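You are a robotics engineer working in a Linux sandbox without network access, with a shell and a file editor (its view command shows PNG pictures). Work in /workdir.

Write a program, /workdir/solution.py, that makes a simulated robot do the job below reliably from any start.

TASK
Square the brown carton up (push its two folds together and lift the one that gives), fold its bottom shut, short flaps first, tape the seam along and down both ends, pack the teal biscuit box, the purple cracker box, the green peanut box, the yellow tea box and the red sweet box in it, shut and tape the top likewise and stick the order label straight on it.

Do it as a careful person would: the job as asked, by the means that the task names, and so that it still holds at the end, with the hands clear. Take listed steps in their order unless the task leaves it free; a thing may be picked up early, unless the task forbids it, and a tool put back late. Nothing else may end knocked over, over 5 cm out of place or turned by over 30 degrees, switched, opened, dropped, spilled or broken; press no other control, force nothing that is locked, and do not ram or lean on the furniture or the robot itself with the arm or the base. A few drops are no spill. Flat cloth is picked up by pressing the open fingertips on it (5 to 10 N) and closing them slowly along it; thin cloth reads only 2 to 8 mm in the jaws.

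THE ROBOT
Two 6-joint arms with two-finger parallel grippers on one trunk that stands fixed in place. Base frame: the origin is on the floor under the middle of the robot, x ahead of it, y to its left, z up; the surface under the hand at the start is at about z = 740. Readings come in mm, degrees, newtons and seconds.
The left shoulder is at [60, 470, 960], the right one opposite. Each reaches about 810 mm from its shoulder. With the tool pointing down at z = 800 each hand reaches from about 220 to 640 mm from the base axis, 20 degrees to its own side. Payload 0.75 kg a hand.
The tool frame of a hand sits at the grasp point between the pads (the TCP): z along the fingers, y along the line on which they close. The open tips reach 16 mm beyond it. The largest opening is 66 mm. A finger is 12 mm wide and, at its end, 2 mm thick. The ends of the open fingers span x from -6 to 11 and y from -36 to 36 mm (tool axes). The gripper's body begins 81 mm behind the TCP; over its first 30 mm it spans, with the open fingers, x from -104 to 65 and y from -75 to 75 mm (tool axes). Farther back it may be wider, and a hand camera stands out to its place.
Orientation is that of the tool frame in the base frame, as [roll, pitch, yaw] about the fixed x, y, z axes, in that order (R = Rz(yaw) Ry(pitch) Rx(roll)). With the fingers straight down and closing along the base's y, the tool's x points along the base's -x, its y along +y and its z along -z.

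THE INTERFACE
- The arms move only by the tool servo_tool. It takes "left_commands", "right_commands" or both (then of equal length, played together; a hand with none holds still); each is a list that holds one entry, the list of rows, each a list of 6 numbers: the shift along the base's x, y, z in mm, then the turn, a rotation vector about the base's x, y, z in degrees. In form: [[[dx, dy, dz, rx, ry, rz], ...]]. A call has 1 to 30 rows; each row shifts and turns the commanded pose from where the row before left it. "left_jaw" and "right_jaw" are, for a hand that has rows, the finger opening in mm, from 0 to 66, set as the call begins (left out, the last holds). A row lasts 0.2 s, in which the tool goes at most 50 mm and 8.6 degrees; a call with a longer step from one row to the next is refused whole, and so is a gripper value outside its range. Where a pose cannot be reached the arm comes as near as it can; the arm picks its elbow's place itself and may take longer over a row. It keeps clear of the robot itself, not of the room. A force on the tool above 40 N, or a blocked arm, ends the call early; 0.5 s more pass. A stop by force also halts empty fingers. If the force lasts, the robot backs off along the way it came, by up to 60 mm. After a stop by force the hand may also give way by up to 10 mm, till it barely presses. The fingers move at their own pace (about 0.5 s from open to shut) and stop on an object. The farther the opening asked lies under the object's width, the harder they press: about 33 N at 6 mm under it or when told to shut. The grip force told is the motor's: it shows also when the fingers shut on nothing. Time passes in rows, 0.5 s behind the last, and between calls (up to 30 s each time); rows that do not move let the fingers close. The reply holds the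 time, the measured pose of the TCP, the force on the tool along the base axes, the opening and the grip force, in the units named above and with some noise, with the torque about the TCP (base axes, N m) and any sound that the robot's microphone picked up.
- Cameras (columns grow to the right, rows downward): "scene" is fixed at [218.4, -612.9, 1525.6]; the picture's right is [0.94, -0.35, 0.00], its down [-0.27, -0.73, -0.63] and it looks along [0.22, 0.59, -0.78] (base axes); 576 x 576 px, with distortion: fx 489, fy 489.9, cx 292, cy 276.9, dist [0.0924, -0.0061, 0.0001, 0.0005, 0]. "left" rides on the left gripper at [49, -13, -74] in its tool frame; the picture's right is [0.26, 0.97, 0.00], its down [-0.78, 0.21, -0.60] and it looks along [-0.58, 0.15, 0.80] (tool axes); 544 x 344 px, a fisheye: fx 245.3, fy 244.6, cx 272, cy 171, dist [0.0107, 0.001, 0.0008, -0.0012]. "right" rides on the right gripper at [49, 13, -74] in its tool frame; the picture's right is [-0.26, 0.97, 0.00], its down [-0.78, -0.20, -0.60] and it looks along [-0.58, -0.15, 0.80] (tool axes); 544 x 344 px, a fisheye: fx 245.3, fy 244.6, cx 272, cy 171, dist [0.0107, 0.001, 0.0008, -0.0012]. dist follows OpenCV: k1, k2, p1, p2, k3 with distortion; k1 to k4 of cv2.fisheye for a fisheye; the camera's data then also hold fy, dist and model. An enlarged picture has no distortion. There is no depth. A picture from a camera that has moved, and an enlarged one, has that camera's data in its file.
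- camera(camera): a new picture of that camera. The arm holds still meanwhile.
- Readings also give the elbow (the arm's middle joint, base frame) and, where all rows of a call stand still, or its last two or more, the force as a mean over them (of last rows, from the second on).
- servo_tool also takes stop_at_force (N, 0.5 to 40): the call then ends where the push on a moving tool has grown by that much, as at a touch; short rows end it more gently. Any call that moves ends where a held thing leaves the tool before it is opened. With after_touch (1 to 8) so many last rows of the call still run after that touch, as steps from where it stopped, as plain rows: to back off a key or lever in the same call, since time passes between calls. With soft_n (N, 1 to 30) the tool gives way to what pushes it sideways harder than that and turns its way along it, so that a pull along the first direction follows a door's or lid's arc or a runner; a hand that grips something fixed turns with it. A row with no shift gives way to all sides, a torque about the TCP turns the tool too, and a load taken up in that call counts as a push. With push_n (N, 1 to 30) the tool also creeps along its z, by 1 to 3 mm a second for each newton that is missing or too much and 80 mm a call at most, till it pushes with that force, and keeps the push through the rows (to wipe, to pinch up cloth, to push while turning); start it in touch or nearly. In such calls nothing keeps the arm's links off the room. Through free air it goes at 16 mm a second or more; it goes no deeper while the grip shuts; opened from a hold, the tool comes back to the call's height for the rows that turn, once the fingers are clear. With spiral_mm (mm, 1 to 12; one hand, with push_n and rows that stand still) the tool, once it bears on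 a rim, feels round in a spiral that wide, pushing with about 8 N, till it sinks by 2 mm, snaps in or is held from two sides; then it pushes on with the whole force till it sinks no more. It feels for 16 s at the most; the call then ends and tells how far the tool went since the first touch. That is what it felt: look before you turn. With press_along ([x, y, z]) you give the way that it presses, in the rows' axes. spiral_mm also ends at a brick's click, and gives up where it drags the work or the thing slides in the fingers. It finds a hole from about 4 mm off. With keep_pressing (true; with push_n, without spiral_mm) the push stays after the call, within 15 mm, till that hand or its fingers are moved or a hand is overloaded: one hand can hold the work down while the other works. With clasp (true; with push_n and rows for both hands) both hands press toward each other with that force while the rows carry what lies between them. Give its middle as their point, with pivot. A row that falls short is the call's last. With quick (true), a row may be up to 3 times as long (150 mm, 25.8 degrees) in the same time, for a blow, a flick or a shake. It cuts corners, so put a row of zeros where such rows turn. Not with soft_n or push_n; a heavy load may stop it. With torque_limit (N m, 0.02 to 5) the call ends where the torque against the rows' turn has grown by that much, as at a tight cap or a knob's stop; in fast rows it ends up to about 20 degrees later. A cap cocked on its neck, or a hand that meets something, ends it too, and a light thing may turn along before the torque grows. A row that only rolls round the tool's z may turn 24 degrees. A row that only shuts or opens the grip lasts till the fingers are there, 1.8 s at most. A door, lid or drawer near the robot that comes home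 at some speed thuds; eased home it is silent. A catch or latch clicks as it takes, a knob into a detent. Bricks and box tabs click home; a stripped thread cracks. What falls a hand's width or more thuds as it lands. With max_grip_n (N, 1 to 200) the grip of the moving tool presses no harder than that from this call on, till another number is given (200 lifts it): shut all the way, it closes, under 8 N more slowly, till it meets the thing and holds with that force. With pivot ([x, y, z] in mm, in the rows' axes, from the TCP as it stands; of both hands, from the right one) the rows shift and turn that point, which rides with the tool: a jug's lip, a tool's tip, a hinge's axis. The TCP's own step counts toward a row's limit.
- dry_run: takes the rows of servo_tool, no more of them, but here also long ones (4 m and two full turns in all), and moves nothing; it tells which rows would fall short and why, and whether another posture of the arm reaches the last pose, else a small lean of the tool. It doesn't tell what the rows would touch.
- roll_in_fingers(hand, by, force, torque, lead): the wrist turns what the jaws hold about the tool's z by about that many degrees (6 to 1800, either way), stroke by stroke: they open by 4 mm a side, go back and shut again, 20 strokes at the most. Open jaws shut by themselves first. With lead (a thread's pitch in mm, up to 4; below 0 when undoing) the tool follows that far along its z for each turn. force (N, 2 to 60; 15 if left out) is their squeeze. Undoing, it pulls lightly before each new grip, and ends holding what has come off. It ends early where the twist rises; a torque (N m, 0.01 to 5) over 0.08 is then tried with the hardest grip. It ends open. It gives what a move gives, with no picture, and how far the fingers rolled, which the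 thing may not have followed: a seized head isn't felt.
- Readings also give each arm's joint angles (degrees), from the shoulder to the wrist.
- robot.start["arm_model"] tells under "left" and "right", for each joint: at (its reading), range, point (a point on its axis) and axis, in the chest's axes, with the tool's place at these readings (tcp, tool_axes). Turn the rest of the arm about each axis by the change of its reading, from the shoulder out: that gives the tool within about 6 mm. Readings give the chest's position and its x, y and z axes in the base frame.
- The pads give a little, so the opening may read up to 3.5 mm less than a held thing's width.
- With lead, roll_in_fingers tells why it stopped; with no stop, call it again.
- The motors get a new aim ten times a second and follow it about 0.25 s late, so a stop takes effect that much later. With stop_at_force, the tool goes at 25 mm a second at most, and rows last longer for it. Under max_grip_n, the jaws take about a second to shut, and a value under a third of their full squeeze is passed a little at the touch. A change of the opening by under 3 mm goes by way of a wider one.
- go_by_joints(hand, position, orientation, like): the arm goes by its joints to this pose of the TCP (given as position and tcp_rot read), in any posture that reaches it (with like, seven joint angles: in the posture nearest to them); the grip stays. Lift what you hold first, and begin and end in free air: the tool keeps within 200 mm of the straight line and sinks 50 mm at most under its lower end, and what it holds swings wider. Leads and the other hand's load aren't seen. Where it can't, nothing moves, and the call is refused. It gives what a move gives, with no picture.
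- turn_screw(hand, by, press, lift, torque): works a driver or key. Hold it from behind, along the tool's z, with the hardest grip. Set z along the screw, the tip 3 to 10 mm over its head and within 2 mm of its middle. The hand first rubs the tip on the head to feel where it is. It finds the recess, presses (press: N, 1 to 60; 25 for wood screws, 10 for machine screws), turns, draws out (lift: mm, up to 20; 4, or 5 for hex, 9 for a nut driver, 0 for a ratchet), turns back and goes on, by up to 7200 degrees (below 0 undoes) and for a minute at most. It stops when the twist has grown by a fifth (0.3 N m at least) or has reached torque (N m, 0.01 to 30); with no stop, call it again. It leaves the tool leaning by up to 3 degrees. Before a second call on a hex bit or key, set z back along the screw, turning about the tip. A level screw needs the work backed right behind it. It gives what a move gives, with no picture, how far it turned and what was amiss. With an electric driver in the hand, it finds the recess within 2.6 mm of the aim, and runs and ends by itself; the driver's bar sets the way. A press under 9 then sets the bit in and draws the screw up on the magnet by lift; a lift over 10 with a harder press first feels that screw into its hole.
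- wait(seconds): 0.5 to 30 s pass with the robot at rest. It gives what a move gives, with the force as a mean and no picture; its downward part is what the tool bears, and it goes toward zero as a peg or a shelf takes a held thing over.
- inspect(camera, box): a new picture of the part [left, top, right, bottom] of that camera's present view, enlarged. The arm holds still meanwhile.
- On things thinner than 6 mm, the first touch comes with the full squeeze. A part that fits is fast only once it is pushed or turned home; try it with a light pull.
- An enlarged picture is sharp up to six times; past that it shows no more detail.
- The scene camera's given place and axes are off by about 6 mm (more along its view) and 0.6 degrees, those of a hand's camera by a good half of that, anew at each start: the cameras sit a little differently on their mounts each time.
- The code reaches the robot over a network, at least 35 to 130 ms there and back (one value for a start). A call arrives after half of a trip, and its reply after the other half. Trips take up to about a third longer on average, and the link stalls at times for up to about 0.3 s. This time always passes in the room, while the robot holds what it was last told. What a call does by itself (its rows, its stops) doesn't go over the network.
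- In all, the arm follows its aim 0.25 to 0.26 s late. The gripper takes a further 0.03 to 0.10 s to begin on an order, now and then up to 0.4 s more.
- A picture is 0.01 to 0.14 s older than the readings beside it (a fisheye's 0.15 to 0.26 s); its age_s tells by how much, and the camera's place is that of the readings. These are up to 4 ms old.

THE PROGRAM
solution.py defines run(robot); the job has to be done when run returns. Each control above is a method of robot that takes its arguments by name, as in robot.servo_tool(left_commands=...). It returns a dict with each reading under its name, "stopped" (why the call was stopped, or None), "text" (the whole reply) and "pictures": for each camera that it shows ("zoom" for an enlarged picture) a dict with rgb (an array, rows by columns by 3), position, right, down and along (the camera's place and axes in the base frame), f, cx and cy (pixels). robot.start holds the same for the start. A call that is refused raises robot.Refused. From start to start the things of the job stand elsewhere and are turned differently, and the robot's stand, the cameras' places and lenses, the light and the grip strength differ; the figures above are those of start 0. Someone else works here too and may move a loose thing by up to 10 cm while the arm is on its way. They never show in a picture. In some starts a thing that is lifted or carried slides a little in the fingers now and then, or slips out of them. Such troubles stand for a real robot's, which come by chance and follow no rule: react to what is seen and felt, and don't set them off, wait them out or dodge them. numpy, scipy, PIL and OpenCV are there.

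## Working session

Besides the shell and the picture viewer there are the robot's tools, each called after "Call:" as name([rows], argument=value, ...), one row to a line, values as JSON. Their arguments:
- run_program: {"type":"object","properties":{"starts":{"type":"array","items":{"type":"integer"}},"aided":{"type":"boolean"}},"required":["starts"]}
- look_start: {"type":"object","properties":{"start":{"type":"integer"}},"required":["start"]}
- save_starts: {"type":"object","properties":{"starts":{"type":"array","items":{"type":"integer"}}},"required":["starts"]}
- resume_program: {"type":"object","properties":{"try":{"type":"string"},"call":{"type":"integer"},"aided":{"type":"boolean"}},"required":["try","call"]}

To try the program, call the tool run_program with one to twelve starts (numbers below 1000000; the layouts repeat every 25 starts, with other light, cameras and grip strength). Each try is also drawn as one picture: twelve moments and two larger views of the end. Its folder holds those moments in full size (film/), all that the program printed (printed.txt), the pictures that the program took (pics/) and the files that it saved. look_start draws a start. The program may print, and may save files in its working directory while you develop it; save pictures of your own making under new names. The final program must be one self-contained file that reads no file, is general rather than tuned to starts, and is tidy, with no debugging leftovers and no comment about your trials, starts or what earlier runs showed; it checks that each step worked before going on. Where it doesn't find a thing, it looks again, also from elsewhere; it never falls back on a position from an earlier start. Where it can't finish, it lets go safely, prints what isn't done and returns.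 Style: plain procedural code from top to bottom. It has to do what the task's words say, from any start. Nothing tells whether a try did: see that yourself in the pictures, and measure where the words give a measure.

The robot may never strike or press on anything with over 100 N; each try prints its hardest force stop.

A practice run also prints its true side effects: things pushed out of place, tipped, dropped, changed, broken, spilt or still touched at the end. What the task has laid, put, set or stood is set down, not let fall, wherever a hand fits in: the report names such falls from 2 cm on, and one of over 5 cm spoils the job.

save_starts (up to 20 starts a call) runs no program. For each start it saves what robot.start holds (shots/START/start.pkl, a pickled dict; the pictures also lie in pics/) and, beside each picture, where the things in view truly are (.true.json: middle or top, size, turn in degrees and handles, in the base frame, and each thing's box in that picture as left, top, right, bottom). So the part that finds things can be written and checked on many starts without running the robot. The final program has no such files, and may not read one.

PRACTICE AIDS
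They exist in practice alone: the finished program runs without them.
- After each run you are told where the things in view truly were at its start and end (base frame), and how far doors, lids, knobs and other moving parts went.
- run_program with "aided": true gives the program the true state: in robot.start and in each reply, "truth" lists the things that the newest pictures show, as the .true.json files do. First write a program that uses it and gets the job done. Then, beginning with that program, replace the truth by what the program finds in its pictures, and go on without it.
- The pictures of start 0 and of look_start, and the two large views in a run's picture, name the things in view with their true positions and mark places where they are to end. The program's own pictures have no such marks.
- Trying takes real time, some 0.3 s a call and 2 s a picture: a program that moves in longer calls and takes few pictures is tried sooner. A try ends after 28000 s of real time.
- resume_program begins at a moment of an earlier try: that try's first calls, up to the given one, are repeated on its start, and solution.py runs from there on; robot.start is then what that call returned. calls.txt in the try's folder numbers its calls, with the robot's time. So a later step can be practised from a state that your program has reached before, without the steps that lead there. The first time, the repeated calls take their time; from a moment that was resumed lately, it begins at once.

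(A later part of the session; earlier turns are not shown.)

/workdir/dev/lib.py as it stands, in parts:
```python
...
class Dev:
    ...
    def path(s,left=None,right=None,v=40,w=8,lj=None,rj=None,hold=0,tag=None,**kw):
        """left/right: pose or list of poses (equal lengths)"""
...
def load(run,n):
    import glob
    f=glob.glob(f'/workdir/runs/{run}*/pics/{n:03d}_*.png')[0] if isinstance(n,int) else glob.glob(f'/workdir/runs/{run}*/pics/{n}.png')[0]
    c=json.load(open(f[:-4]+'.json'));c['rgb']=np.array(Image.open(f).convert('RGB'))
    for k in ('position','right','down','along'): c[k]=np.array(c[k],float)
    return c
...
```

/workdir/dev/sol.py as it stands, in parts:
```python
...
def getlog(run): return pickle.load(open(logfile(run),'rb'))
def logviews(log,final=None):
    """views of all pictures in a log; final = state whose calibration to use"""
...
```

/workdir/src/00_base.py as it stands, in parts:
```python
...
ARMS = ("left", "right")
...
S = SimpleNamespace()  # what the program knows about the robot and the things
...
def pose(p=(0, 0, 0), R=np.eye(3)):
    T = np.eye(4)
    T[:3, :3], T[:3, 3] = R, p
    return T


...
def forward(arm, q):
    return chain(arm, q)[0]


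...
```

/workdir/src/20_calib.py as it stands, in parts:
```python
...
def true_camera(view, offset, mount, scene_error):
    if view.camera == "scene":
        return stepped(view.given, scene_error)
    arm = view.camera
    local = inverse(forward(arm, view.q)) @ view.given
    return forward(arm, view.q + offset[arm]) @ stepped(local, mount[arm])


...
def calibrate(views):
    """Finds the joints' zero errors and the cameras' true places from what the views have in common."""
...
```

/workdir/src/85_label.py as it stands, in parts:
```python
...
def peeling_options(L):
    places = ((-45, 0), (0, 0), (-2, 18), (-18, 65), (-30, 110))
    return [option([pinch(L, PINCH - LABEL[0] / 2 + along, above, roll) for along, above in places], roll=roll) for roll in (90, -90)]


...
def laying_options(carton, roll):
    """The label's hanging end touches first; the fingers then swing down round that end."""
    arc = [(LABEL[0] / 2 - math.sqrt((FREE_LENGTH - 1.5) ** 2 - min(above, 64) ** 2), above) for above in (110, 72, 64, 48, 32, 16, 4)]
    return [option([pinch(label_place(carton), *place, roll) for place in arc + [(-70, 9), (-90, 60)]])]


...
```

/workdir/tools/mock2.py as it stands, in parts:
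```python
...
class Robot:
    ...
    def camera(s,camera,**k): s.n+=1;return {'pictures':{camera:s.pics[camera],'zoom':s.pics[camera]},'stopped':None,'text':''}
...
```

View /workdir/view/m.png

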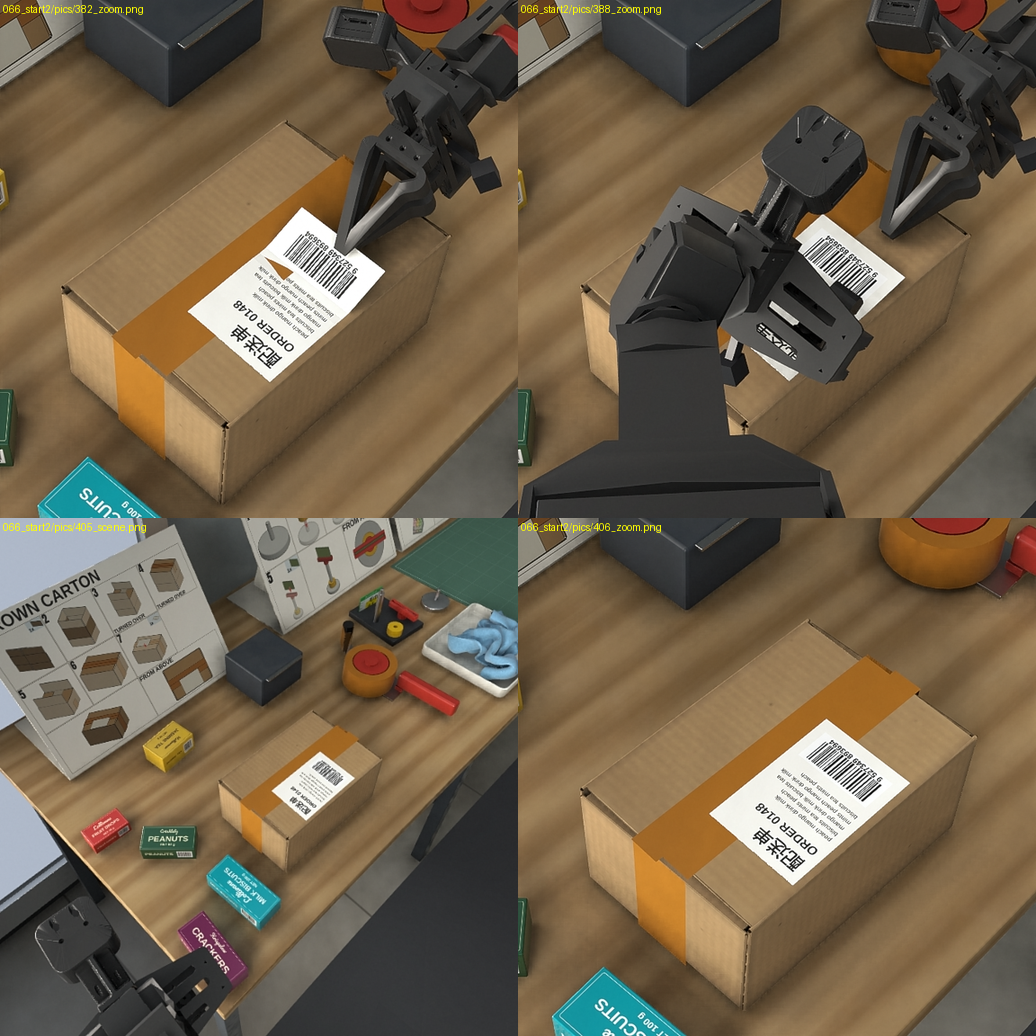

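```bash
cd /workdir; sed -i 's/for above in (110, 72, 64, 48, 32, 16, 4)\]/for above in (110, 72, 64, 48, 32, 20, 12)]/; s/arc + \[(-70, 9), (-90, 60)\]/arc + [(-70, 14), (-90, 60)]/; s/places = ((-45, 0), (0, 0), (-2, 18)/places = ((-45, 2), (0, 2), (-2, 18)/' src/85_label.py
for r in 009 010 021 023 028 030 032 037; do echo "=== $r"; sed -n '/^def run/,$p' runs/${r}_*/solution.py | cut -c1-260; done
```

```text
=== 009
def run(robot):
    d=resume(robot,'006',10)
    RL=aim(-60,12);RR=aim(70,10)
    d.path(left=push('left',tip(A(436,178,742),RL),A(0,0,-5)),right=push('right',tip(A(436,-226,742),RR),A(0,0,-5)),v=8,hold=1,tag='dn')
    d.path(left=push('left',tip(A(436,161,742),RL),A(0,0,-5)),right=push('right',tip(A(436,-211,742),RR),A(0,0,-5)),v=8,hold=1,tag='dn')
    for f,h in ((5,0),(10,0),(15,0),(20,0),(25,0),(25,20),(30,20),(34,20)):
        d.path(left=push('left',tip(A(436,161,742),RL),A(0,-f,-6)),right=push('right',tip(A(436,-211,742+h),RR),A(0,f,-5 if h==0 else 0)),v=8,hold=1,tag=f'f{f}');d.carton()
        if d.r['stopped']: break
    d.zoom(A(434,-25,760),500);d.zoom(A(434,-210,760),150)
    d.save()
=== 010
def run(robot):
    d=resume(robot,'009',15)
    RL=aim(-60,12);RR=aim(70,10)
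    for f,h in ((15,15),(15,25),(15,40),(17,40),(17,60)):
        d.path(left=push('left',tip(A(436,161,742),RL),A(0,-15,-10)),right=push('right',tip(A(436,-211,742+h),RR),A(0,f,0)),v=8,hold=1,tag=f'f{f}');d.carton()
        if d.r['stopped']: break
    d.zoom(A(434,-25,760),500);d.zoom(A(434,-210,780),150)
    d.save()
=== 021
def run(robot):
    d=resume(robot,'010',20)
    def C(th,yB,r=150): t=np.radians(th);return A(434,yB-r*np.cos(t),745+r*np.sin(t))
    def at(c,R,back=12): return pose(c-R@A(-8,0,16-back),R)
    for th,f,tl,tr in ((30,10,12,5),(40,7,20,0),(50,5,28,-8),(60,4,35,-16),(70,4,40,-22),(82,3,40,-25)):
        yB=-205+150*np.cos(np.radians(th));yA=yB+220
        d.path(left=push('left',tip(A(436,yA+5,742),aim(-75,tl)),A(0,-f,-4)),right=push('right',at(C(th,yB),aim(80,tr)),A(0,f,-f*th/60)),v=8,hold=1,tag=th if th in(60,82) else None);d.carton();d.save()
        if wall(d)<th-17: d.zoom(A(434,-25,800),500);return
    R=aim(80,-25)
    d.path(right=push('right',at(C(88,yB),R),A(0,3,-14)),v=8,hold=1,tag='press');d.carton()
    d.zoom(A(434,-75,820),500);d.save()
    d.path(left=[tip(A(400,130,800),aim(-60,40)),tip(A(350,330,950),aim(-60,20))]);d.carton()
    for th in (100,115,130,145,160,172):
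        d.path(right=push('right',at(C(th,yB),R),A(0,1,-12)),v=12,hold=1,tag=th if th in(115,172) else None);d.carton()
        if wall(d)<th-25: d.zoom(A(434,-25,800),500);return
    d.zoom(A(434,-25,800),500);d.save()
    for th in (150,130,110,90):
        d.path(right=at(C(th,yB),R,5),v=15);d.carton()
    d.path(right=at(C(90,yB)+A(0,-40,60),R));d.carton()
    d.call('wait',seconds=5);d.zoom(A(434,-25,800),500);d.carton()
    d.save()
=== 023
def run(robot):
    d=resume(robot,'022',31)
    R=aim(-50,15)
    def P(th): return A(430,60+(th-119)*.7,747+150*np.sin(np.radians(th)))
    d.path(left=[tip(P(119)+A(0,40,70),R),tip(P(119)+A(0,0,20),R)])
    d.path(left=tip(P(119)+A(0,0,-12),R),v=8,tag='top');d.carton()
    d.path(right=tip(A(400,-330,950),aim(70,0)));d.carton()
    for th in (140,155,168):
        d.path(left=tip(P(th),R),v=12,tag=th);d.carton()
        if wall(d)<th-25: break
    d.zoom(A(434,-25,800),500);d.save()
    for th in (150,130,110,90):
        d.path(left=tip(P(th)+A(0,0,5),R),v=15);d.carton()
    d.path(left=tip(P(90)+A(0,60,100),R));d.carton()
    d.call('wait',seconds=5);d.zoom(A(434,-25,800),500);d.carton()
    d.save()
=== 028
def run(robot):
    d=resume(robot,'021',28)
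    def C(th,yB,r=152): t=np.radians(th);return A(436,yB-r*np.cos(t),745+r*np.sin(t))
    def at(c,R,back=12): return pose(c-R@A(-8,0,16-back),R)
    d.path(left=[tip(A(400,130,800),aim(-60,40)),tip(A(350,330,950),aim(-60,20))]);d.carton()
    for th,yB,tx in ((100,-175,0),(112,-180,8),(124,-185,16),(135,-190,20),(142,-195,20)):
        d.path(right=push('right',at(C(th,yB),ry(-tx)@aim(85,-27)),A(0,1,-10)),v=12,w=3,hold=1,tag=th if th>130 else None);d.carton()
        if wall(d)<th-25: d.zoom(A(434,-25,800),500);return
    d.call('wait',seconds=8);d.carton()
    for th,yB,tx in ((120,-195,15),(100,-195,10),(85,-195,10)):
        d.path(right=at(C(th,yB),ry(-tx)@aim(85,-25),8),v=12);d.carton()
    d.path(right=at(C(85,yB)+A(-30,-90,70),aim(70,0)));d.carton()
    d.call('wait',seconds=3);d.zoom(A(434,-75,800),500);d.carton()
=== 030
def run(robot):
    d=resume(robot,'028',41)
    K=kshow(d)
    al=20
    G=pose(A(-108,-15,76.75),frame(A(np.cos(np.radians(al)),np.sin(np.radians(al)),0),y=A(0,0,-1)))
    def hand(K,b): return K@about(A(-108,0,76.75),ry(b))@G
    T0=hand(K,15);Tp=T0@pose((0,0,-60))
    q=joints(d.r,'right');q1=ik('right',shift(Tp,(0,0,40)));print(q,q1)
    d.path(right=jpath('right',q,q1,8)+[Tp],rj=50,tag='pre')
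    d.path(right=T0,v=20,hold=1,tag='in');d.pic('right');d.zoom(K[:3,3],450)
    d.jaw('right',0,tag='shut');kshow(d)
    Kf=pose(A(385,-140,871.5),rz(45)@ry(90));T1=hand(Kf,0)
    for f,l in ((.2,50),(.5,70),(.8,60),(1,40),(1,15),(1,0),(1,-8)):
        d.path(right=shift(interp(T0,T1,f),(0,0,l)),v=15,w=5,tag=f);kshow(d)
        if f==.5 or l==40: d.zoom(A(420,-80,860),450)
    d.jaw('right',40,tag='open');kshow(d)
    d.rel('right',(0,0,40),tag='up');d.zoom(A(420,-80,860),450);kshow(d)
=== 032
def run(robot):
    d=resume(robot,'030',46)
    K=kshow(d)
    T0=d.cmd['right'];G=inv(K)@T0
    Kf=pose(A(400,-120,871.5),rz(45)@ry(90))
    G1=about(A(-108,0,76.75),ry(-18))@G
    Ts=[]
    for ph,yaw,f,xy in ((0,-3,0,None),(20,5,.5,(325,-85)),(40,15,1,(340,-110)),(60,30,1,(370,-110)),(75,40,1,(410,-95)),(90,45,1,None)):
        s,c=sc(ph);Kk=pose(A(0,0,740+131.5*s+78.5*c+22),rz(yaw)@ry(ph));T=Kk@interp(G,G1,f)
        T[:2,3]=xy if xy else (T0[:2,3] if ph==0 else (Kf@G1)[:2,3]);Ts.append(T)
    print(track('right',joints(d.r,'right'),Ts)[1:])
    for i,T in enumerate(Ts):
        d.path(right=T,v=15,w=5);kshow(d)
    d.path(right=Kf@G1,v=6,tag='down');kshow(d)
    d.jaw('right',40);kshow(d)
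    d.rel('right',(-15,-15,50),tag='up');K=kshow(d);d.zoom(A(420,-80,860),450)
    if K[2,0]>-.99: return
    W=work(K);h=heading(W[:3,0])
    RL=aim(h+180,25);RR=aim(h,20,180)
    def at(ph,s=48,off=0):
        a,b=sc(ph);u=111.75-s*a+(2+off)*b;z=183+s*b+(2+off)*a
        return tip(ap(W,(u,0,z)),RL),tip(ap(W,(-u,0,z)),RR)
    L,R=at(0,off=35)
    R1=shift(R,(0,0,70));L1=shift(L,(0,0,70))
    print(ik('left',L1),ik('right',R1),joints(d.r,'right'))
    d.path(right=jpath('right',joints(d.r,'right'),ik('right',R1),7),rj=0)
    d.path(left=L1,lj=0);d.path(left=L,right=R,tag='beside');kshow(d)
    for ph in (0,20,40,60,80,100,120,135):
        L,R=at(ph);d.path(left=L,right=R,v=10,tag=ph if ph in(40,100,135) else None);kshow(d)
    d.zoom(A(420,-80,920),400)
    d.path(left=shift(L,(0,0,30)),right=shift(R,(0,0,30)),v=10);kshow(d)
    d.path(left=shift(L,(0,0,130)),right=shift(R,(0,0,130)),v=20);kshow(d);d.zoom(A(420,-80,920),400)
=== 037
def run(robot):
    d=resume(robot,'030',46)
    K=kshow(d)
    T0=d.cmd['right'];G=inv(K)@T0
    Kf=pose(A(395,-130,871.5),rz(30)@ry(90))
    G1=about(A(-108,0,76.75),ry(-18))@G
    Ts=[]
    for ph,yaw,f,xy in ((0,-3,0,None),(20,3,.5,(325,-85)),(40,10,1,(340,-115)),(60,20,1,(375,-125)),(75,27,1,(420,-120)),(90,30,1,None)):
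        s,c=sc(ph);Kk=pose(A(0,0,740+131.5*s+78.5*c+24),rz(yaw)@ry(ph));T=Kk@interp(G,G1,f)
        T[:2,3]=xy if xy else (T0[:2,3] if ph==0 else (Kf@G1)[:2,3]);Ts.append(T)
    d.path(right=Ts,v=15,w=5);kshow(d)
    d.path(right=shift(Kf@G1,(0,0,5)),v=6);d.jaw('right',40)
    T=d.cmd['right']
    d.path(right=pose(T[:3,3]+A(0,0,62),rv(A(.64,-.77,0)*15)@T[:3,:3]),v=15);K=kshow(d,Kf)
    W=work(K);h=heading(W[:3,0])
    Rs={'left':aim(h+180,45,0),'right':aim(h,45,0)}
    def at(arm,ph,s=50,off=0,F=0,v=0):
        a,b=sc(ph);u=111.75-s*a+(3+off)*b;z=183+s*b+(3+off)*a;g=-SG[arm]
        if ph>90: u=111.75-s;z=183-s*np.tan(np.radians(ph-90))+3;a,b=1,0
        return push(arm,tip(ap(W,(g*u,v,z)),Rs[arm]),W[:3,:3]@A(-g*b,0,-a)*F)
    d.path(right=shift(d.cmd['right'],(-10,-170,20)))
    transit(d,'right',at('right',0,70,40),60);transit(d,'left',at('left',0,70,60),60)
    for arm,other in (('right','left'),('left','right')):
        d.path(**{other:[at(other,0,-10,25),at(other,0,-10,2)],arm:[at(arm,0,50,25),at(arm,0,50,2)]},v=25)
        for phs in ((15,35),(55,75),(95,110,122)):
            r=d.path(**{arm:[at(arm,ph,F=5) for ph in phs],other:[at(other,0,-10,F=4*max(0,sc(ph+15)[1])) for ph in phs]},v=10,tag='end' if 122 in phs else None)
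            K=kshow(d)
            if K[2,0]>-.97 or r['stopped'] or abs(wall(d)-90)>20: return
        d.zoom(A(420,-80,920),400);d.call('wait',seconds=3)
        d.path(**{arm:[at(arm,90),at(arm,60,50,15),at(arm,0,60,35)],other:at(other,0,-10,25)},v=15);K=kshow(d);W=work(K)
    R=aim(h-90,48,0)
    def drag(ph,up=0,F=1):
        a,b=sc(ph)
        if ph<70: T=pose(ap(W,(0,-76.75+76*a,187+76*b+up))-R@A(15.5,0,-12),R)
        else: T=tip(ap(W,(0,-76.75+48*a,190+48*b)),R)
        return push('right',T,W[:3,:3]@(A(0,b,-a)*5+A(0,-a,-b)*8*b)*F)
    d.path(right=[at('right',0,-10,40),at('right',0,120,30)],rj=0)
    transit(d,'right',drag(0,35,0));d.zoom(A(420,-80,950),400)
    for ph in (0,10,20,35,50,65,80,92):
        r=d.path(right=drag(ph),v=10,tag=ph if ph in(20,92) else None);K=kshow(d)
        if K[2,0]>-.97 or r['stopped']: break
    d.zoom(A(420,-80,920),400)
```

```bash
cd /workdir; cat tools/layouts.py; timeout 100 python tools/layouts.py; python - <<'E'
import json,glob
j=json.load(open('/workdir/shots/2/pics/'+[f.split('/')[-1] for f in glob.glob('/workdir/shots/2/pics/*scene.true.json')][0]))
for t in (j if isinstance(j,list) else j['things'])[:14]: print({k:v for k,v in t.items() if k!='box'})
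E
```

```text
import sys;sys.path.insert(0,'/workdir/dev')
from lib import *
import glob
def truth(n):
    T={}
    for f in glob.glob(f'/workdir/shots/{n}/pics/*.true.json'):
        for t in json.load(open(f))['things']: T[t['name']]=t
    return T
if __name__=='__main__':
  for n in range(25):
    T=truth(n);o=f'{n:2d} '
    c=T.get('brown carton')
    if c:
        a=np.radians(c['yaw']);m=A(*c['centre'][:2])+75*A(np.cos(a),np.sin(a));o+=f"C({m[0]:.0f},{m[1]:.0f},{c['yaw']+90:.0f}) "
    for k,s in (('teal biscuit box','T'),('purple cracker box','P'),('green peanut box','G'),('yellow tea box','Y'),('red sweet box','R'),('order label','L'),('red tape gun','gun')):
        t=T.get(k);o+=f"{s}({t['centre'][0]:.0f},{t['centre'][1]:.0f},{t['yaw']:.0f}) " if t else s+'? '
    st=pickle.load(open(f'/workdir/shots/{n}/start.pkl','rb'));o+=f"cam{st['pictures']['scene']['position'][1]:.0f}"
    print(o,[k for k in T if not any(w in k for w in('carton','box','label','gun'))])
 0 T(352,155,19) P(529,162,99) G(664,102,141) Y(649,-109,5) R(580,-25,99) L(644,-261,-85) gun? cam-613 []
 1 C(413,-286,-5) T(369,-20,25) P(334,86,175) G(510,-49,5) Y(657,-172,141) R(533,33,83) L(638,-373,-99) gun? cam-825 []
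 2 C(434,-25,0) T(359,225,2) P(319,326,175) G(509,253,-135) Y(667,123,96) R(606,313,-93) L(649,-145,-90) gun? cam458 []
 3 T(356,-28,18) P(362,61,-8) G(672,-112,-117) Y(564,-43,-19) R(552,37,2) L(630,-308,-77) gun(551,-589,-5) cam-1153 []
 4 C(434,25,0) T(359,275,2) P(364,355,-2) G(639,344,-152) Y(481,369,-87) R(689,211,157) L(649,-95,-90) gun(473,-266,2) cam544 []
 5 C(383,-106,-10) T(389,160,6) P(345,254,7) G(648,76,-133) Y(648,248,-89) R(528,206,63) L(629,-179,-106) gun? cam-602 []
 6 T(393,70,-13) P(328,170,4) G(627,-53,126) Y(592,155,-180) R(543,64,-89) L(630,-317,-87) gun? cam-565 []
 7 C(418,-88,4) T(335,173,-3) P(362,275,-2) G(498,191,152) Y(671,126,123) R(597,271,-180) L(622,-222,-89) gun? cam-607 []
 8 T(464,193,-23) P(323,226,-56) G(581,68,-159) Y(635,245,123) R(586,-61,-78) L(637,-191,-85) gun? cam-652 []
 9 C(407,-25,7) T(353,225,-7) P(343,319,6) G(630,161,37) Y(490,261,147) R(606,283,104) L(639,-126,-88) gun? cam-579 []
10 C(426,-36,-6) T(469,217,171) P(397,302,12) G(693,186,-75) Y(591,227,100) R(668,325,143) L(633,-108,-98) gun? cam-570 []
11 C(370,-229,17) T(579,72,140) P(319,36,12) G(425,104,97) Y(612,-44,-84) R(576,-176,-95) L(585,-325,-91) gun(424,-522,14) cam732 []
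12 C(361,-142,-1) T(362,116,13) P(422,207,167) G(627,143,106) Y(529,117,-172) R(556,-36,-58) L(616,-258,-90) gun? cam362 []
13 C(420,-234,1) T(435,18,0) P(403,111,-15) G(631,95,-106) Y(668,-180,-98) R(536,52,-91) L(626,-325,-97) gun? cam780 []
14 T(354,167,-3) P(379,253,11) G(602,85,175) Y(520,167,166) R(653,234,-80) L(619,-205,-97) gun? cam-504 []
15 T(457,67,92) P(316,122,-16) G(604,-235,168) Y(613,-31,-46) R(563,96,-36) L(565,-354,-92) gun? cam-817 []
16 C(374,-82,2) T(328,166,-4) P(336,263,1) G(578,98,-130) Y(555,230,33) R(694,200,122) L(640,-134,-93) gun? cam967 []
17 C(442,-221,3) T(351,69,5) P(324,168,4) G(540,26,15) Y(672,147,80) R(564,116,43) L(627,-228,-97) gun? cam-801 []
18 C(403,-179,5) T(491,66,-167) P(349,131,-76) G(626,-112,-84) Y(490,165,-5) R(650,136,30) L(634,-298,-85) gun? cam-579 []
19 C(475,-162,-3) T(411,126,-3) P(399,203,3) G(538,171,-10) Y(681,170,80) R(621,71,-33) L(683,-130,-103) gun? cam-620 []
20 C(429,-68,17) T(365,171,0) P(330,254,16) G(532,234,44) Y(677,227,30) R(600,54,-101) L(633,-195,-83) gun? cam703 []
21 C(434,-25,0) T(359,225,2) P(364,305,-2) G(668,220,57) Y(504,305,2) R(667,115,4) L(649,-145,-90) gun? cam1001 []
22 C(382,-10,4) T(378,231,-5) P(378,304,4) G(512,245,8) Y(625,290,-154) R(668,145,130) L(618,-134,-91) gun? cam798 []
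23 C(434,-175,0) T(359,75,2) P(364,155,-2) G(628,-102,165) Y(481,104,106) R(574,81,153) L(649,-295,-90) gun? cam532 []
24 C(390,-89,20) T(341,154,7) P(356,260,-9) G(518,176,12) Y(475,263,-90) R(567,47,31) L(634,-106,-97) gun? cam-683 []
{'name': 'brown carton', 'centre': [434.0, 50.0, 742.0], 'size': [220.0, 111.0, 4.0], 'yaw': -90.0, 'tilt': 0, 'foot_top_z': [740.0, 743.0]}
{'name': 'teal biscuit box', 'centre': [359.0, 225.0, 758.0], 'size': [115.0, 50.0, 36.0], 'yaw': 2.0, 'tilt': 0, 'foot_top_z': [740.0, 776.0]}
{'name': 'brown carton inside', 'top': [384.0, 50.0, 818.0], 'size': [208.0, 138.0], 'yaw': -90.0}
{'name': 'purple cracker box', 'centre': [319.0, 326.0, 760.0], 'size': [110.0, 48.0, 40.0], 'yaw': 175.0, 'tilt': 0, 'foot_top_z': [740.0, 780.0]}
{'name': 'green peanut box', 'centre': [509.0, 253.0, 757.0], 'size': [90.0, 45.0, 34.0], 'yaw': -135.0, 'tilt': 0, 'foot_top_z': [740.0, 774.0]}
{'name': 'yellow tea box', 'centre': [667.0, 123.0, 761.0], 'size': [80.0, 52.0, 42.0], 'yaw': 96.0, 'tilt': 0, 'foot_top_z': [740.0, 782.0]}
{'name': 'red sweet box', 'centre': [606.0, 313.0, 753.0], 'size': [70.0, 40.0, 26.0], 'yaw': -93.0, 'tilt': 0, 'foot_top_z': [740.0, 766.0]}
{'name': 'order label', 'centre': [649.0, -145.0, 815.0], 'size': [76.0, 114.0, 0.0], 'yaw': -90.0, 'tilt': 0, 'foot_top_z': [814.0, 816.0]}
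{'name': 'brown carton back bottom flap', 'centre': [340.0, -100.0, 751.0], 'handles': [[310.0, -136.0, 751.0]], 'moves': 'turns', 'axis': [0.0, -1.0, 0.0], 'pivot': [378.0, -100.0, 751.0], 'now': 0.0, 'shut_open': [90.0, 0.0]}
{'name': 'brown carton front bottom flap', 'centre': [340.0, 50.0, 742.0], 'handles': [[310.0, 86.0, 742.0]], 'moves': 'turns', 'axis': [0.0, 1.0, 0.0], 'pivot': [378.0, 50.0, 742.0], 'now': 0.0, 'shut_open': [90.0, 0.0]}
{'name': 'brown carton back wall', 'centre': [434.0, -100.0, 751.0], 'moves': 'turns', 'axis': [-1.0, 0.0, 0.0], 'pivot': [434.0, -210.0, 749.0], 'now': 178.0, 'shut_open': [90.0, 0.0]}
{'name': 'brown carton left bottom flap', 'centre': [344.0, 85.0, 748.0], 'handles': [[314.0, 61.0, 749.0]], 'moves': 'turns', 'axis': [0.0, -1.0, 0.03], 'pivot': [382.0, 85.0, 748.0], 'now': 0.0, 'shut_open': [90.0, 0.0]}
{'name': 'brown carton left wall', 'centre': [434.0, 85.0, 748.0], 'moves': 'turns', 'axis': [-1.0, 0.0, 0.0], 'pivot': [434.0, 10.0, 749.0], 'now': 2.0, 'shut_open': [90.0, 0.0]}
{'name': 'brown carton back top flap', 'centre': [528.0, -100.0, 751.0], 'handles': [[558.0, -100.0, 751.0]], 'moves': 'turns', 'axis': [0.0, 1.0, 0.0], 'pivot': [490.0, -100.0, 751.0], 'now': 0.0, 'shut_open': [90.0, 0.0]}
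```

```bash
cd /workdir; cat exp/survey.py; cat > /tmp/c.py <<'E'
import sys; sys.path.insert(0,'/workdir/dev')
from sol import *
for s in (2,3,11,20):
    st,log=getlog(f'044_start{s}')
    V=logviews(log); S.offset,S.mount=({a:np.zeros(6) for a in ARMS} for _ in range(2)); S.scene_error=np.zeros(6)
    V=[v for v in V if v.model]
    for v in V: v.pose=true_camera(v,S.offset,S.mount,S.scene_error)
    t=time.time(); b=calibrate(V); good=b.errors<1.2
    print(s,round(time.time()-t,1),'s', [f"{v.camera[0]}{(good&(b.view==k)).sum()}" for k,v in enumerate(V)],S.offset,S.scene_error)
    P=b.points[np.bincount(b.point,good)>=3]; z=P[(P[:,0]<730)&(P[:,2]<830),2]; h=np.histogram(z,np.arange(730,826,2))[0]; print('   ',{730+2*i:int(n) for i,n in enumerate(h) if n>3})
    if s==2:
        for v in V[:14:2]:
            d=v.pose[:3,2]; print(forward('left',v.q)[:3,3].round(), 'looks at', (v.pose[:3,3]+d*(760-v.pose[2,3])/d[2]).round())
E
timeout 300 python /tmp/c.py
```

```text
import time
def run(robot):
    take_over(robot)
    views = survey()
    t = time.process_time()
    b = calibrate(views)
    print('cpu', round(time.process_time() - t), 'inliers', np.bincount(b.view[b.errors < 1.2]), np.median(b.errors).round(2))
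    print(*S.offset.values(), *S.mount.values(), S.scene_error)
    call('wait', seconds=0.5)
2 11.0 s ['l66', 'r101', 'l106', 'r170', 'l137', 'r180', 'l231', 'r154', 'l206', 'r151', 'l48', 'r29', 'l167', 'r236', 's335'] {'left': array([-1.1, -0.1, -0.5,  4.3, -1.3, -1.3]), 'right': array([ 0.3, -0.2, -0.2, -2.1,  0.3, -1.5])} [ 5.5  1.8  5.2  0.3 -0.5  0.3]
    {740: 4, 752: 7, 754: 4, 766: 6, 768: 5, 774: 6, 776: 22, 780: 9, 782: 8, 816: 5, 818: 10}
[513. 220. 966.] looks at [548. 345. 760.]
[307. 174. 963.] looks at [-3333. -2403.   760.]
[293. 401. 949.] looks at [649. 492. 760.]
[ 360.  224. 1029.] looks at [685.  20. 760.]
[445. 158. 960.] looks at [562. -12. 760.]
[525. 215. 985.] looks at [1379. 2008.  760.]
[354. 406. 972.] looks at [854. 400. 760.]
3 8.4 s ['l0', 'r82', 'l36', 'r246', 'l1', 'r245', 'l207', 'r403', 'l278', 'r187', 'l143', 'r37', 'l118', 'r179', 's287'] {'left': array([-0.3, -0.4,  0.4,  0.7, -0.6,  1.8]), 'right': array([ 0.4, -0.1, -0.1, -1.4,  0.2, -0.8])} [-0.3 -1.9  4.4  0.3 -0.4 -0. ]
    {752: 5, 754: 4, 766: 10, 768: 7, 774: 8, 776: 60, 780: 53, 782: 10, 784: 4}
11 8.1 s ['l3', 'r66', 'l0', 'r128', 'l1', 'r134', 'l62', 'r194', 'l93', 'r114', 'l26', 'r17', 'l3', 'r169', 's149'] {'left': array([-2. , -0.1,  0.1,  5.6, -1.3, -1.2]), 'right': array([-1.1, -0. , -0.3,  2.6, -0.3,  0.8])} [ 1.1 -2.   0.5 -0.3 -0.   0.3]
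    {766: 8, 772: 5, 774: 8, 776: 9, 778: 17, 780: 25, 782: 9, 800: 5, 814: 4}
20 7.1 s ['l38', 'r79', 'l126', 'r150', 'l91', 'r142', 'l191', 'r135', 'l86', 'r111', 'l6', 'r24', 'l89', 'r270', 's280'] {'left': array([ 0.2,  0.2,  0.3, -1.6,  0.9,  2.1]), 'right': array([-0.4,  0.4, -0.1,  1.6,  0.4,  0.5])} [-3.2  6.5 -0.  -0.4 -0.1  0. ]
    {748: 4, 770: 11, 778: 10, 790: 4}
```

```bash
cd /workdir; for r in 009 010 021 028; do echo "== $r"; cut -c1-170 runs/${r}_*/printed.txt | head -32; done
```

```text
== 009
[11] dn t=12.4 |L p[427.9 184.5 753.8] e[-3.8  2.9  2.1] er[-0.9  0.   0.1] F[-8.3  5.4  4.7] w0.0 |R p[ 428.  -231.9  758.6] e[-4.1 -3.3  6.1] er[0.9 1.1 0.1] F[-6.8 -4.
[12] dn t=13.7 |L p[433.5 176.9 753.8] e[ 1.8 12.1  2.4] er[-0.4  0.6  0.7] F[-7.7  9.5 10.4] w0.0 |R p[ 431.2 -227.7  758. ] e[ -0.9 -13.9   5.7] er[ 0.   1.6 -1.1] F[-1
[13] f5 t=14.9 |L p[433.4 174.6 753.6] e[ 9.4 23.3  0.6] er[0.2 0.5 2.3] F[-3.3 11.3  7. ] w0.0 |R p[ 426.7 -211.1  758.2] e[  0.2 -11.1   3.5] er[ 0.   1.3 -0.7] F[-2.9 
     carton [435.0, 58.0, 742.0] yaw -91.0 tilt 0 baB=0 frB=0 leB=0 frT=0 leT=0 bw=178 lw=2
[14] f10 t=16.3 |L p[433.9 174.1 753.7] e[17.3 36.8 -2.2] er[0.8 0.8 3.7] F[-7.1 20.2  6.7] w0.0 |R p[ 426.5 -211.5  758.3] e[  6.1 -25.2   1.2] er[-0.6  1.9 -1.9] F[ -8.
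     carton [436.0, 57.0, 742.0] yaw -91.0 tilt 0 baB=0 frB=0 leB=0 frT=0 leT=0 bw=178 lw=2
[15] f15 t=17.6 |L p[434.4 174.1 753.5] e[25.8 50.6 -5.5] er[1.7 1.2 5.2] F[-2.1 21.8  4.1] w0.0 |R p[ 426.7 -211.6  758.2] e[ 12.9 -38.8  -1.4] er[-1.2  2.2 -3. ] F[ -3.
     carton [436.0, 57.0, 742.0] yaw -91.0 tilt 0 baB=0 frB=0 leB=0 frT=0 leT=0 bw=178 lw=2
[16] f20 t=19.0 |L p[434.8 174.1 753.8] e[34.7 64.2 -8.3] er[2.3 1.7 6.9] F[-3.6  2.5  1.1] w0.0 |R p[ 426.8 -211.7  758.4] e[ 20.1 -52.3  -3.7] er[-1.9  2.5 -4.5] F[-0.3
     carton [436.0, 57.0, 742.0] yaw -91.0 tilt 0 baB=0 frB=0 leB=0 frT=0 leT=0 bw=178 lw=2
== 010
[16] f15 t=19.0 |L p[435.1 172.2 753.3] e[29.4 46.1 -0.2] er[0.6 0.3 5.2] F[ 1.7 18.6  9.1] w0.0 |R p[ 423.6 -213.4  760.7] e[  6.9 -43.4 -19.8] er[-2.4  4.  -3.2] F[  0.
     carton [436.0, 55.0, 742.0] yaw -92.0 tilt 0 baB=0 leB=0 riB=-0 leT=0 bw=177 lw=3 rw=3
[17] f15 t=20.1 |L p[435.1 172.  753.3] e[29.4 45.9 -0.2] er[0.6 0.3 5.2] F[-2.4 21.   6.5] w0.0 |R p[ 424.7 -212.4  772.2] e[  8.3 -42.4 -18.2] er[-2.2  3.7 -3.3] F[  1.
     carton [436.0, 55.0, 742.0] yaw -92.0 tilt 0 baB=0 leB=0 riB=-0 leT=0 bw=173 lw=7 rw=7
[18] f15 t=21.4 |L p[434.4 170.8 753.4] e[28.7 44.7 -0.1] er[0.6 0.4 5.1] F[-5.8 22.8  8.2] w0.0 |R p[ 425.2 -210.7  789.5] e[  9.2 -40.8 -15.8] er[-2.1  3.3 -3.3] F[ -0.
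     carton [436.0, 53.0, 742.0] yaw -92.0 tilt 0 baB=0 leB=0 riB=-0 leT=0 bw=166 lw=14 rw=14
[19] f17 t=22.4 |L p[434.4 170.7 753.4] e[28.7 44.6 -0.1] er[0.6 0.4 5.1] F[-4.7 22.1  8.1] w0.0 |R p[ 425.4 -210.3  790.8] e[ 12.4 -45.8 -15.4] er[-2.4  3.5 -3.6] F[ -2.
     carton [436.0, 53.0, 742.0] yaw -92.0 tilt 0 baB=0 leB=0 riB=-0 leT=0 bw=166 lw=14 rw=14
[20] f17 t=23.8 |L p[434.4 170.6 753.4] e[28.7 44.5 -0.1] er[0.6 0.4 5.1] F[-3.6 23.3  8.7] w0.0 |R p[ 425.9 -202.5  814.8] e[ 13.7 -38.  -11.1] er[-2.   2.8 -3.3] F[  0.
     carton [436.0, 53.0, 742.0] yaw -92.0 tilt 0 baB=0 leB=0 riB=-0 leT=0 bw=156 lw=24 rw=24
== 021
     carton [431.0, 39.0, 742.0] yaw -91.0 tilt 0 baB=0 leB=0 riB=-0 leT=0 bw=153 lw=27 rw=27
     carton [433.0, 23.0, 743.0] yaw -91.0 tilt 0 baB=0 leB=0 riB=-0 leT=0 bw=144 lw=36 rw=36
     carton [435.0, 6.0, 745.0] yaw -92.0 tilt 1 baB=0 leB=0 riB=-0 baT=0 leT=0 bw=131 lw=49 rw=49
[24] 60 t=29.2 |L p[428.2 103.5 754.2] e[4.8 9.6 1.6] er[-0.4  0.5  1. ] F[1.4 1.8 3. ] w0.0 |R p[ 425.8 -210.1  879.5] e[ 0.5 -9.5  2.7] er[ 0.3  1.7 -1. ] F[-9.8 -9.7  
     carton [437.0, -12.0, 745.0] yaw -92.0 tilt 1 baB=0 leB=0 riB=-0 baT=0 leT=0 bw=123 lw=57 rw=57
[25] stopped t=30.6 |L p[430.5  92.9 753.2] e[ 8.  21.4  1.5] er[1.  0.7 1.4] F[ 1.5 -0.7  1.3] w0.0 |R p[ 429.4 -212.9  886.2] e[  4.2 -13.   -1.1] er[ 0.8  1.6 -1.7] F[
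     carton [439.0, -21.0, 746.0] yaw -92.0 tilt 0 baB=0 leB=0 riB=-0 baT=0 leT=0 bw=121 lw=59 rw=59
[26] 82 t=32.8 |L p[441.   63.2 752.6] e[17.  19.3  2. ] er[ 0.3 -0.3  2.4] F[-4.   9.   5.5] w0.0 |R p[ 428.2 -205.3  898.7] e[ 1.1 -3.   3. ] er[ 0.5 -0.1 -0. ] F[ -9.9
     carton [445.0, -52.0, 745.0] yaw -94.0 tilt 1 baB=0 leB=0 riB=-0 baT=0 leT=0 bw=105 lw=75 rw=75
[27] press t=34.1 |R p[ 430.  -194.4  901.3] e[ 6.3 -6.9 16.9] er[ 0.4 -1.4 -0.4] F[ -7.9 -11.3  17.8] w0.0 >>stops so far: 1, the hardest at 40 N
     carton [444.0, -53.0, 744.0] yaw -94.0 tilt 1 baB=0 leB=0 riB=-0 baT=0 leT=0 bw=100 lw=80 rw=80
     carton [443.0, -52.0, 742.0] yaw -94.0 tilt 0 baB=0 frB=0 riB=-0 baT=0 frT=0 bw=102 rw=78
     carton [443.0, -52.0, 742.0] yaw -94.0 tilt 0 baB=0 frB=0 riB=-0 baT=0 frT=0 bw=90 rw=90
[31] 115 t=39.7 |R p[ 427.7 -122.6  876.4] e[0.  2.1 5.9] er[ 1.1 -0.8  0.7] F[ 0.2 -0.2  4.9] w0.0 >>stops so far: 1, the hardest at 40 N
     carton [442.0, -43.0, 742.0] yaw -95.0 tilt 0 baB=0 frB=0 riB=-0 baT=0 frT=0 bw=69 lw=111 rw=111
Traceback (most recent call last):
  File "solution.py", line 16, in run
    d.path(right=push('right',at(C(th,yB),R),A(0,1,-12)),v=12,hold=1,tag=th if th in(115,172) else None);d.carton()
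                 ~~~~^^^^^^^^^^^^^^^^^^^^^^^^^^^^^^^^^^^
  File "/workdir/dev/lib.py", line 212, in push
    dq=np.degrees(jac(arm,q).T@np.r_[F,M]/KJ)
                  ~~~^^^^^^^
  File "/workdir/dev/lib.py", line 200, in jac
    T=fk(arm,q);J=np.zeros((6,6))
  File "/workdir/dev/lib.py", line 33, in fk
    R=rz(s*q[0]); R2=R@ry(q[1]); e=SH[arm]+R2@A(60,0,300)
           ~^^^
TypeError: 'NoneType' object is not subscriptable
== 028
     carton [441.0, -50.0, 742.0] yaw -93.0 tilt 0 baB=0 frB=0 riB=-0 baT=0 frT=0 riT=-0 bw=102 lw=78 rw=78
     carton [441.0, -50.0, 742.0] yaw -93.0 tilt 0 baB=0 frB=0 riB=-0 baT=0 frT=0 riT=-0 bw=86 lw=94 rw=94
     carton [441.0, -50.0, 742.0] yaw -93.0 tilt 0 baB=0 frB=0 leB=0 riB=-0 baT=0 frT=0 riT=-0 bw=75 lw=105 rw=105
     carton [440.0, -45.0, 742.0] yaw -93.0 tilt 0 baB=0 frB=0 leB=0 riB=-0 baT=0 frT=0 riT=-0 bw=59 lw=121 rw=121
[33] 135 t=42.5 |R p[423.7 -88.2 843.5] e[-2.4 -0.9  1. ] er[0.1 0.3 0.9] F[ -8.3 -12.8   3.2] w0.0 >>stops so far: 1, the hardest at 40 N
     carton [440.0, -44.0, 742.0] yaw -93.0 tilt 0 baB=0 frB=0 leB=0 riB=-0 baT=0 frT=0 riT=-0 bw=47 lw=133 rw=133
[34] 142 t=43.6 |R p[426.5 -80.2 838.7] e[ 0.6  0.1 10.3] er[ 0.6 -0.4  1.3] F[ -9.8 -14.1  11.1] w0.0 >>stops so far: 1, the hardest at 40 N
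     carton [442.0, -41.0, 742.0] yaw -93.0 tilt 0 baB=0 frB=0 leB=0 riB=-0 baT=0 frT=0 riT=-0 bw=45 lw=135 rw=135
     carton [443.0, -40.0, 742.0] yaw -93.0 tilt 0 baB=0 frB=0 leB=0 riB=-0 baT=0 frT=0 riT=-0 bw=45 lw=135 rw=135
     carton [443.0, -40.0, 742.0] yaw -93.0 tilt 0 baB=0 frB=0 riB=-0 baT=0 frT=0 riT=-0 bw=69 lw=111 rw=111
     carton [443.0, -40.0, 742.0] yaw -93.0 tilt 0 baB=0 frB=0 riB=-0 baT=0 frT=0 riT=-0 bw=88 lw=92 rw=92
     carton [443.0, -40.0, 742.0] yaw -93.0 tilt 0 baB=0 frB=0 riB=-0 baT=0 frT=0 riT=-0 bw=88 rw=92
     carton [443.0, -40.0, 742.0] yaw -93.0 tilt 0 baB=0 leB=0 riB=-0 baT=0 riT=-0 bw=88 rw=92
     carton [443.0, -40.0, 742.0] yaw -93.0 tilt 0 baB=0 leB=0 riB=-0 baT=0 riT=-0 bw=88 rw=92
```

```bash
cd /workdir && ls && wc -l src/* dev/* && cat src/00_base.py src/10_robot.py
```

```text
cal
dev
exp
log2.pkl
pics
runs
shots
solution.py
src
start0
tools
view
    197 src/00_base.py
    171 src/10_robot.py
    208 src/15_room.py
    193 src/20_calib.py
     69 src/30_things.py
     92 src/60_flaps.py
    112 src/70_tape.py
     76 src/75_flip.py
    191 src/80_pack.py
     79 src/85_label.py
      0 dev/__pycache__
    323 dev/lib.py
     24 dev/sol.py
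     71 dev/stubs.py
     94 dev/tail.py
   1900 totalwc: dev/__pycache__: Is a directory
```

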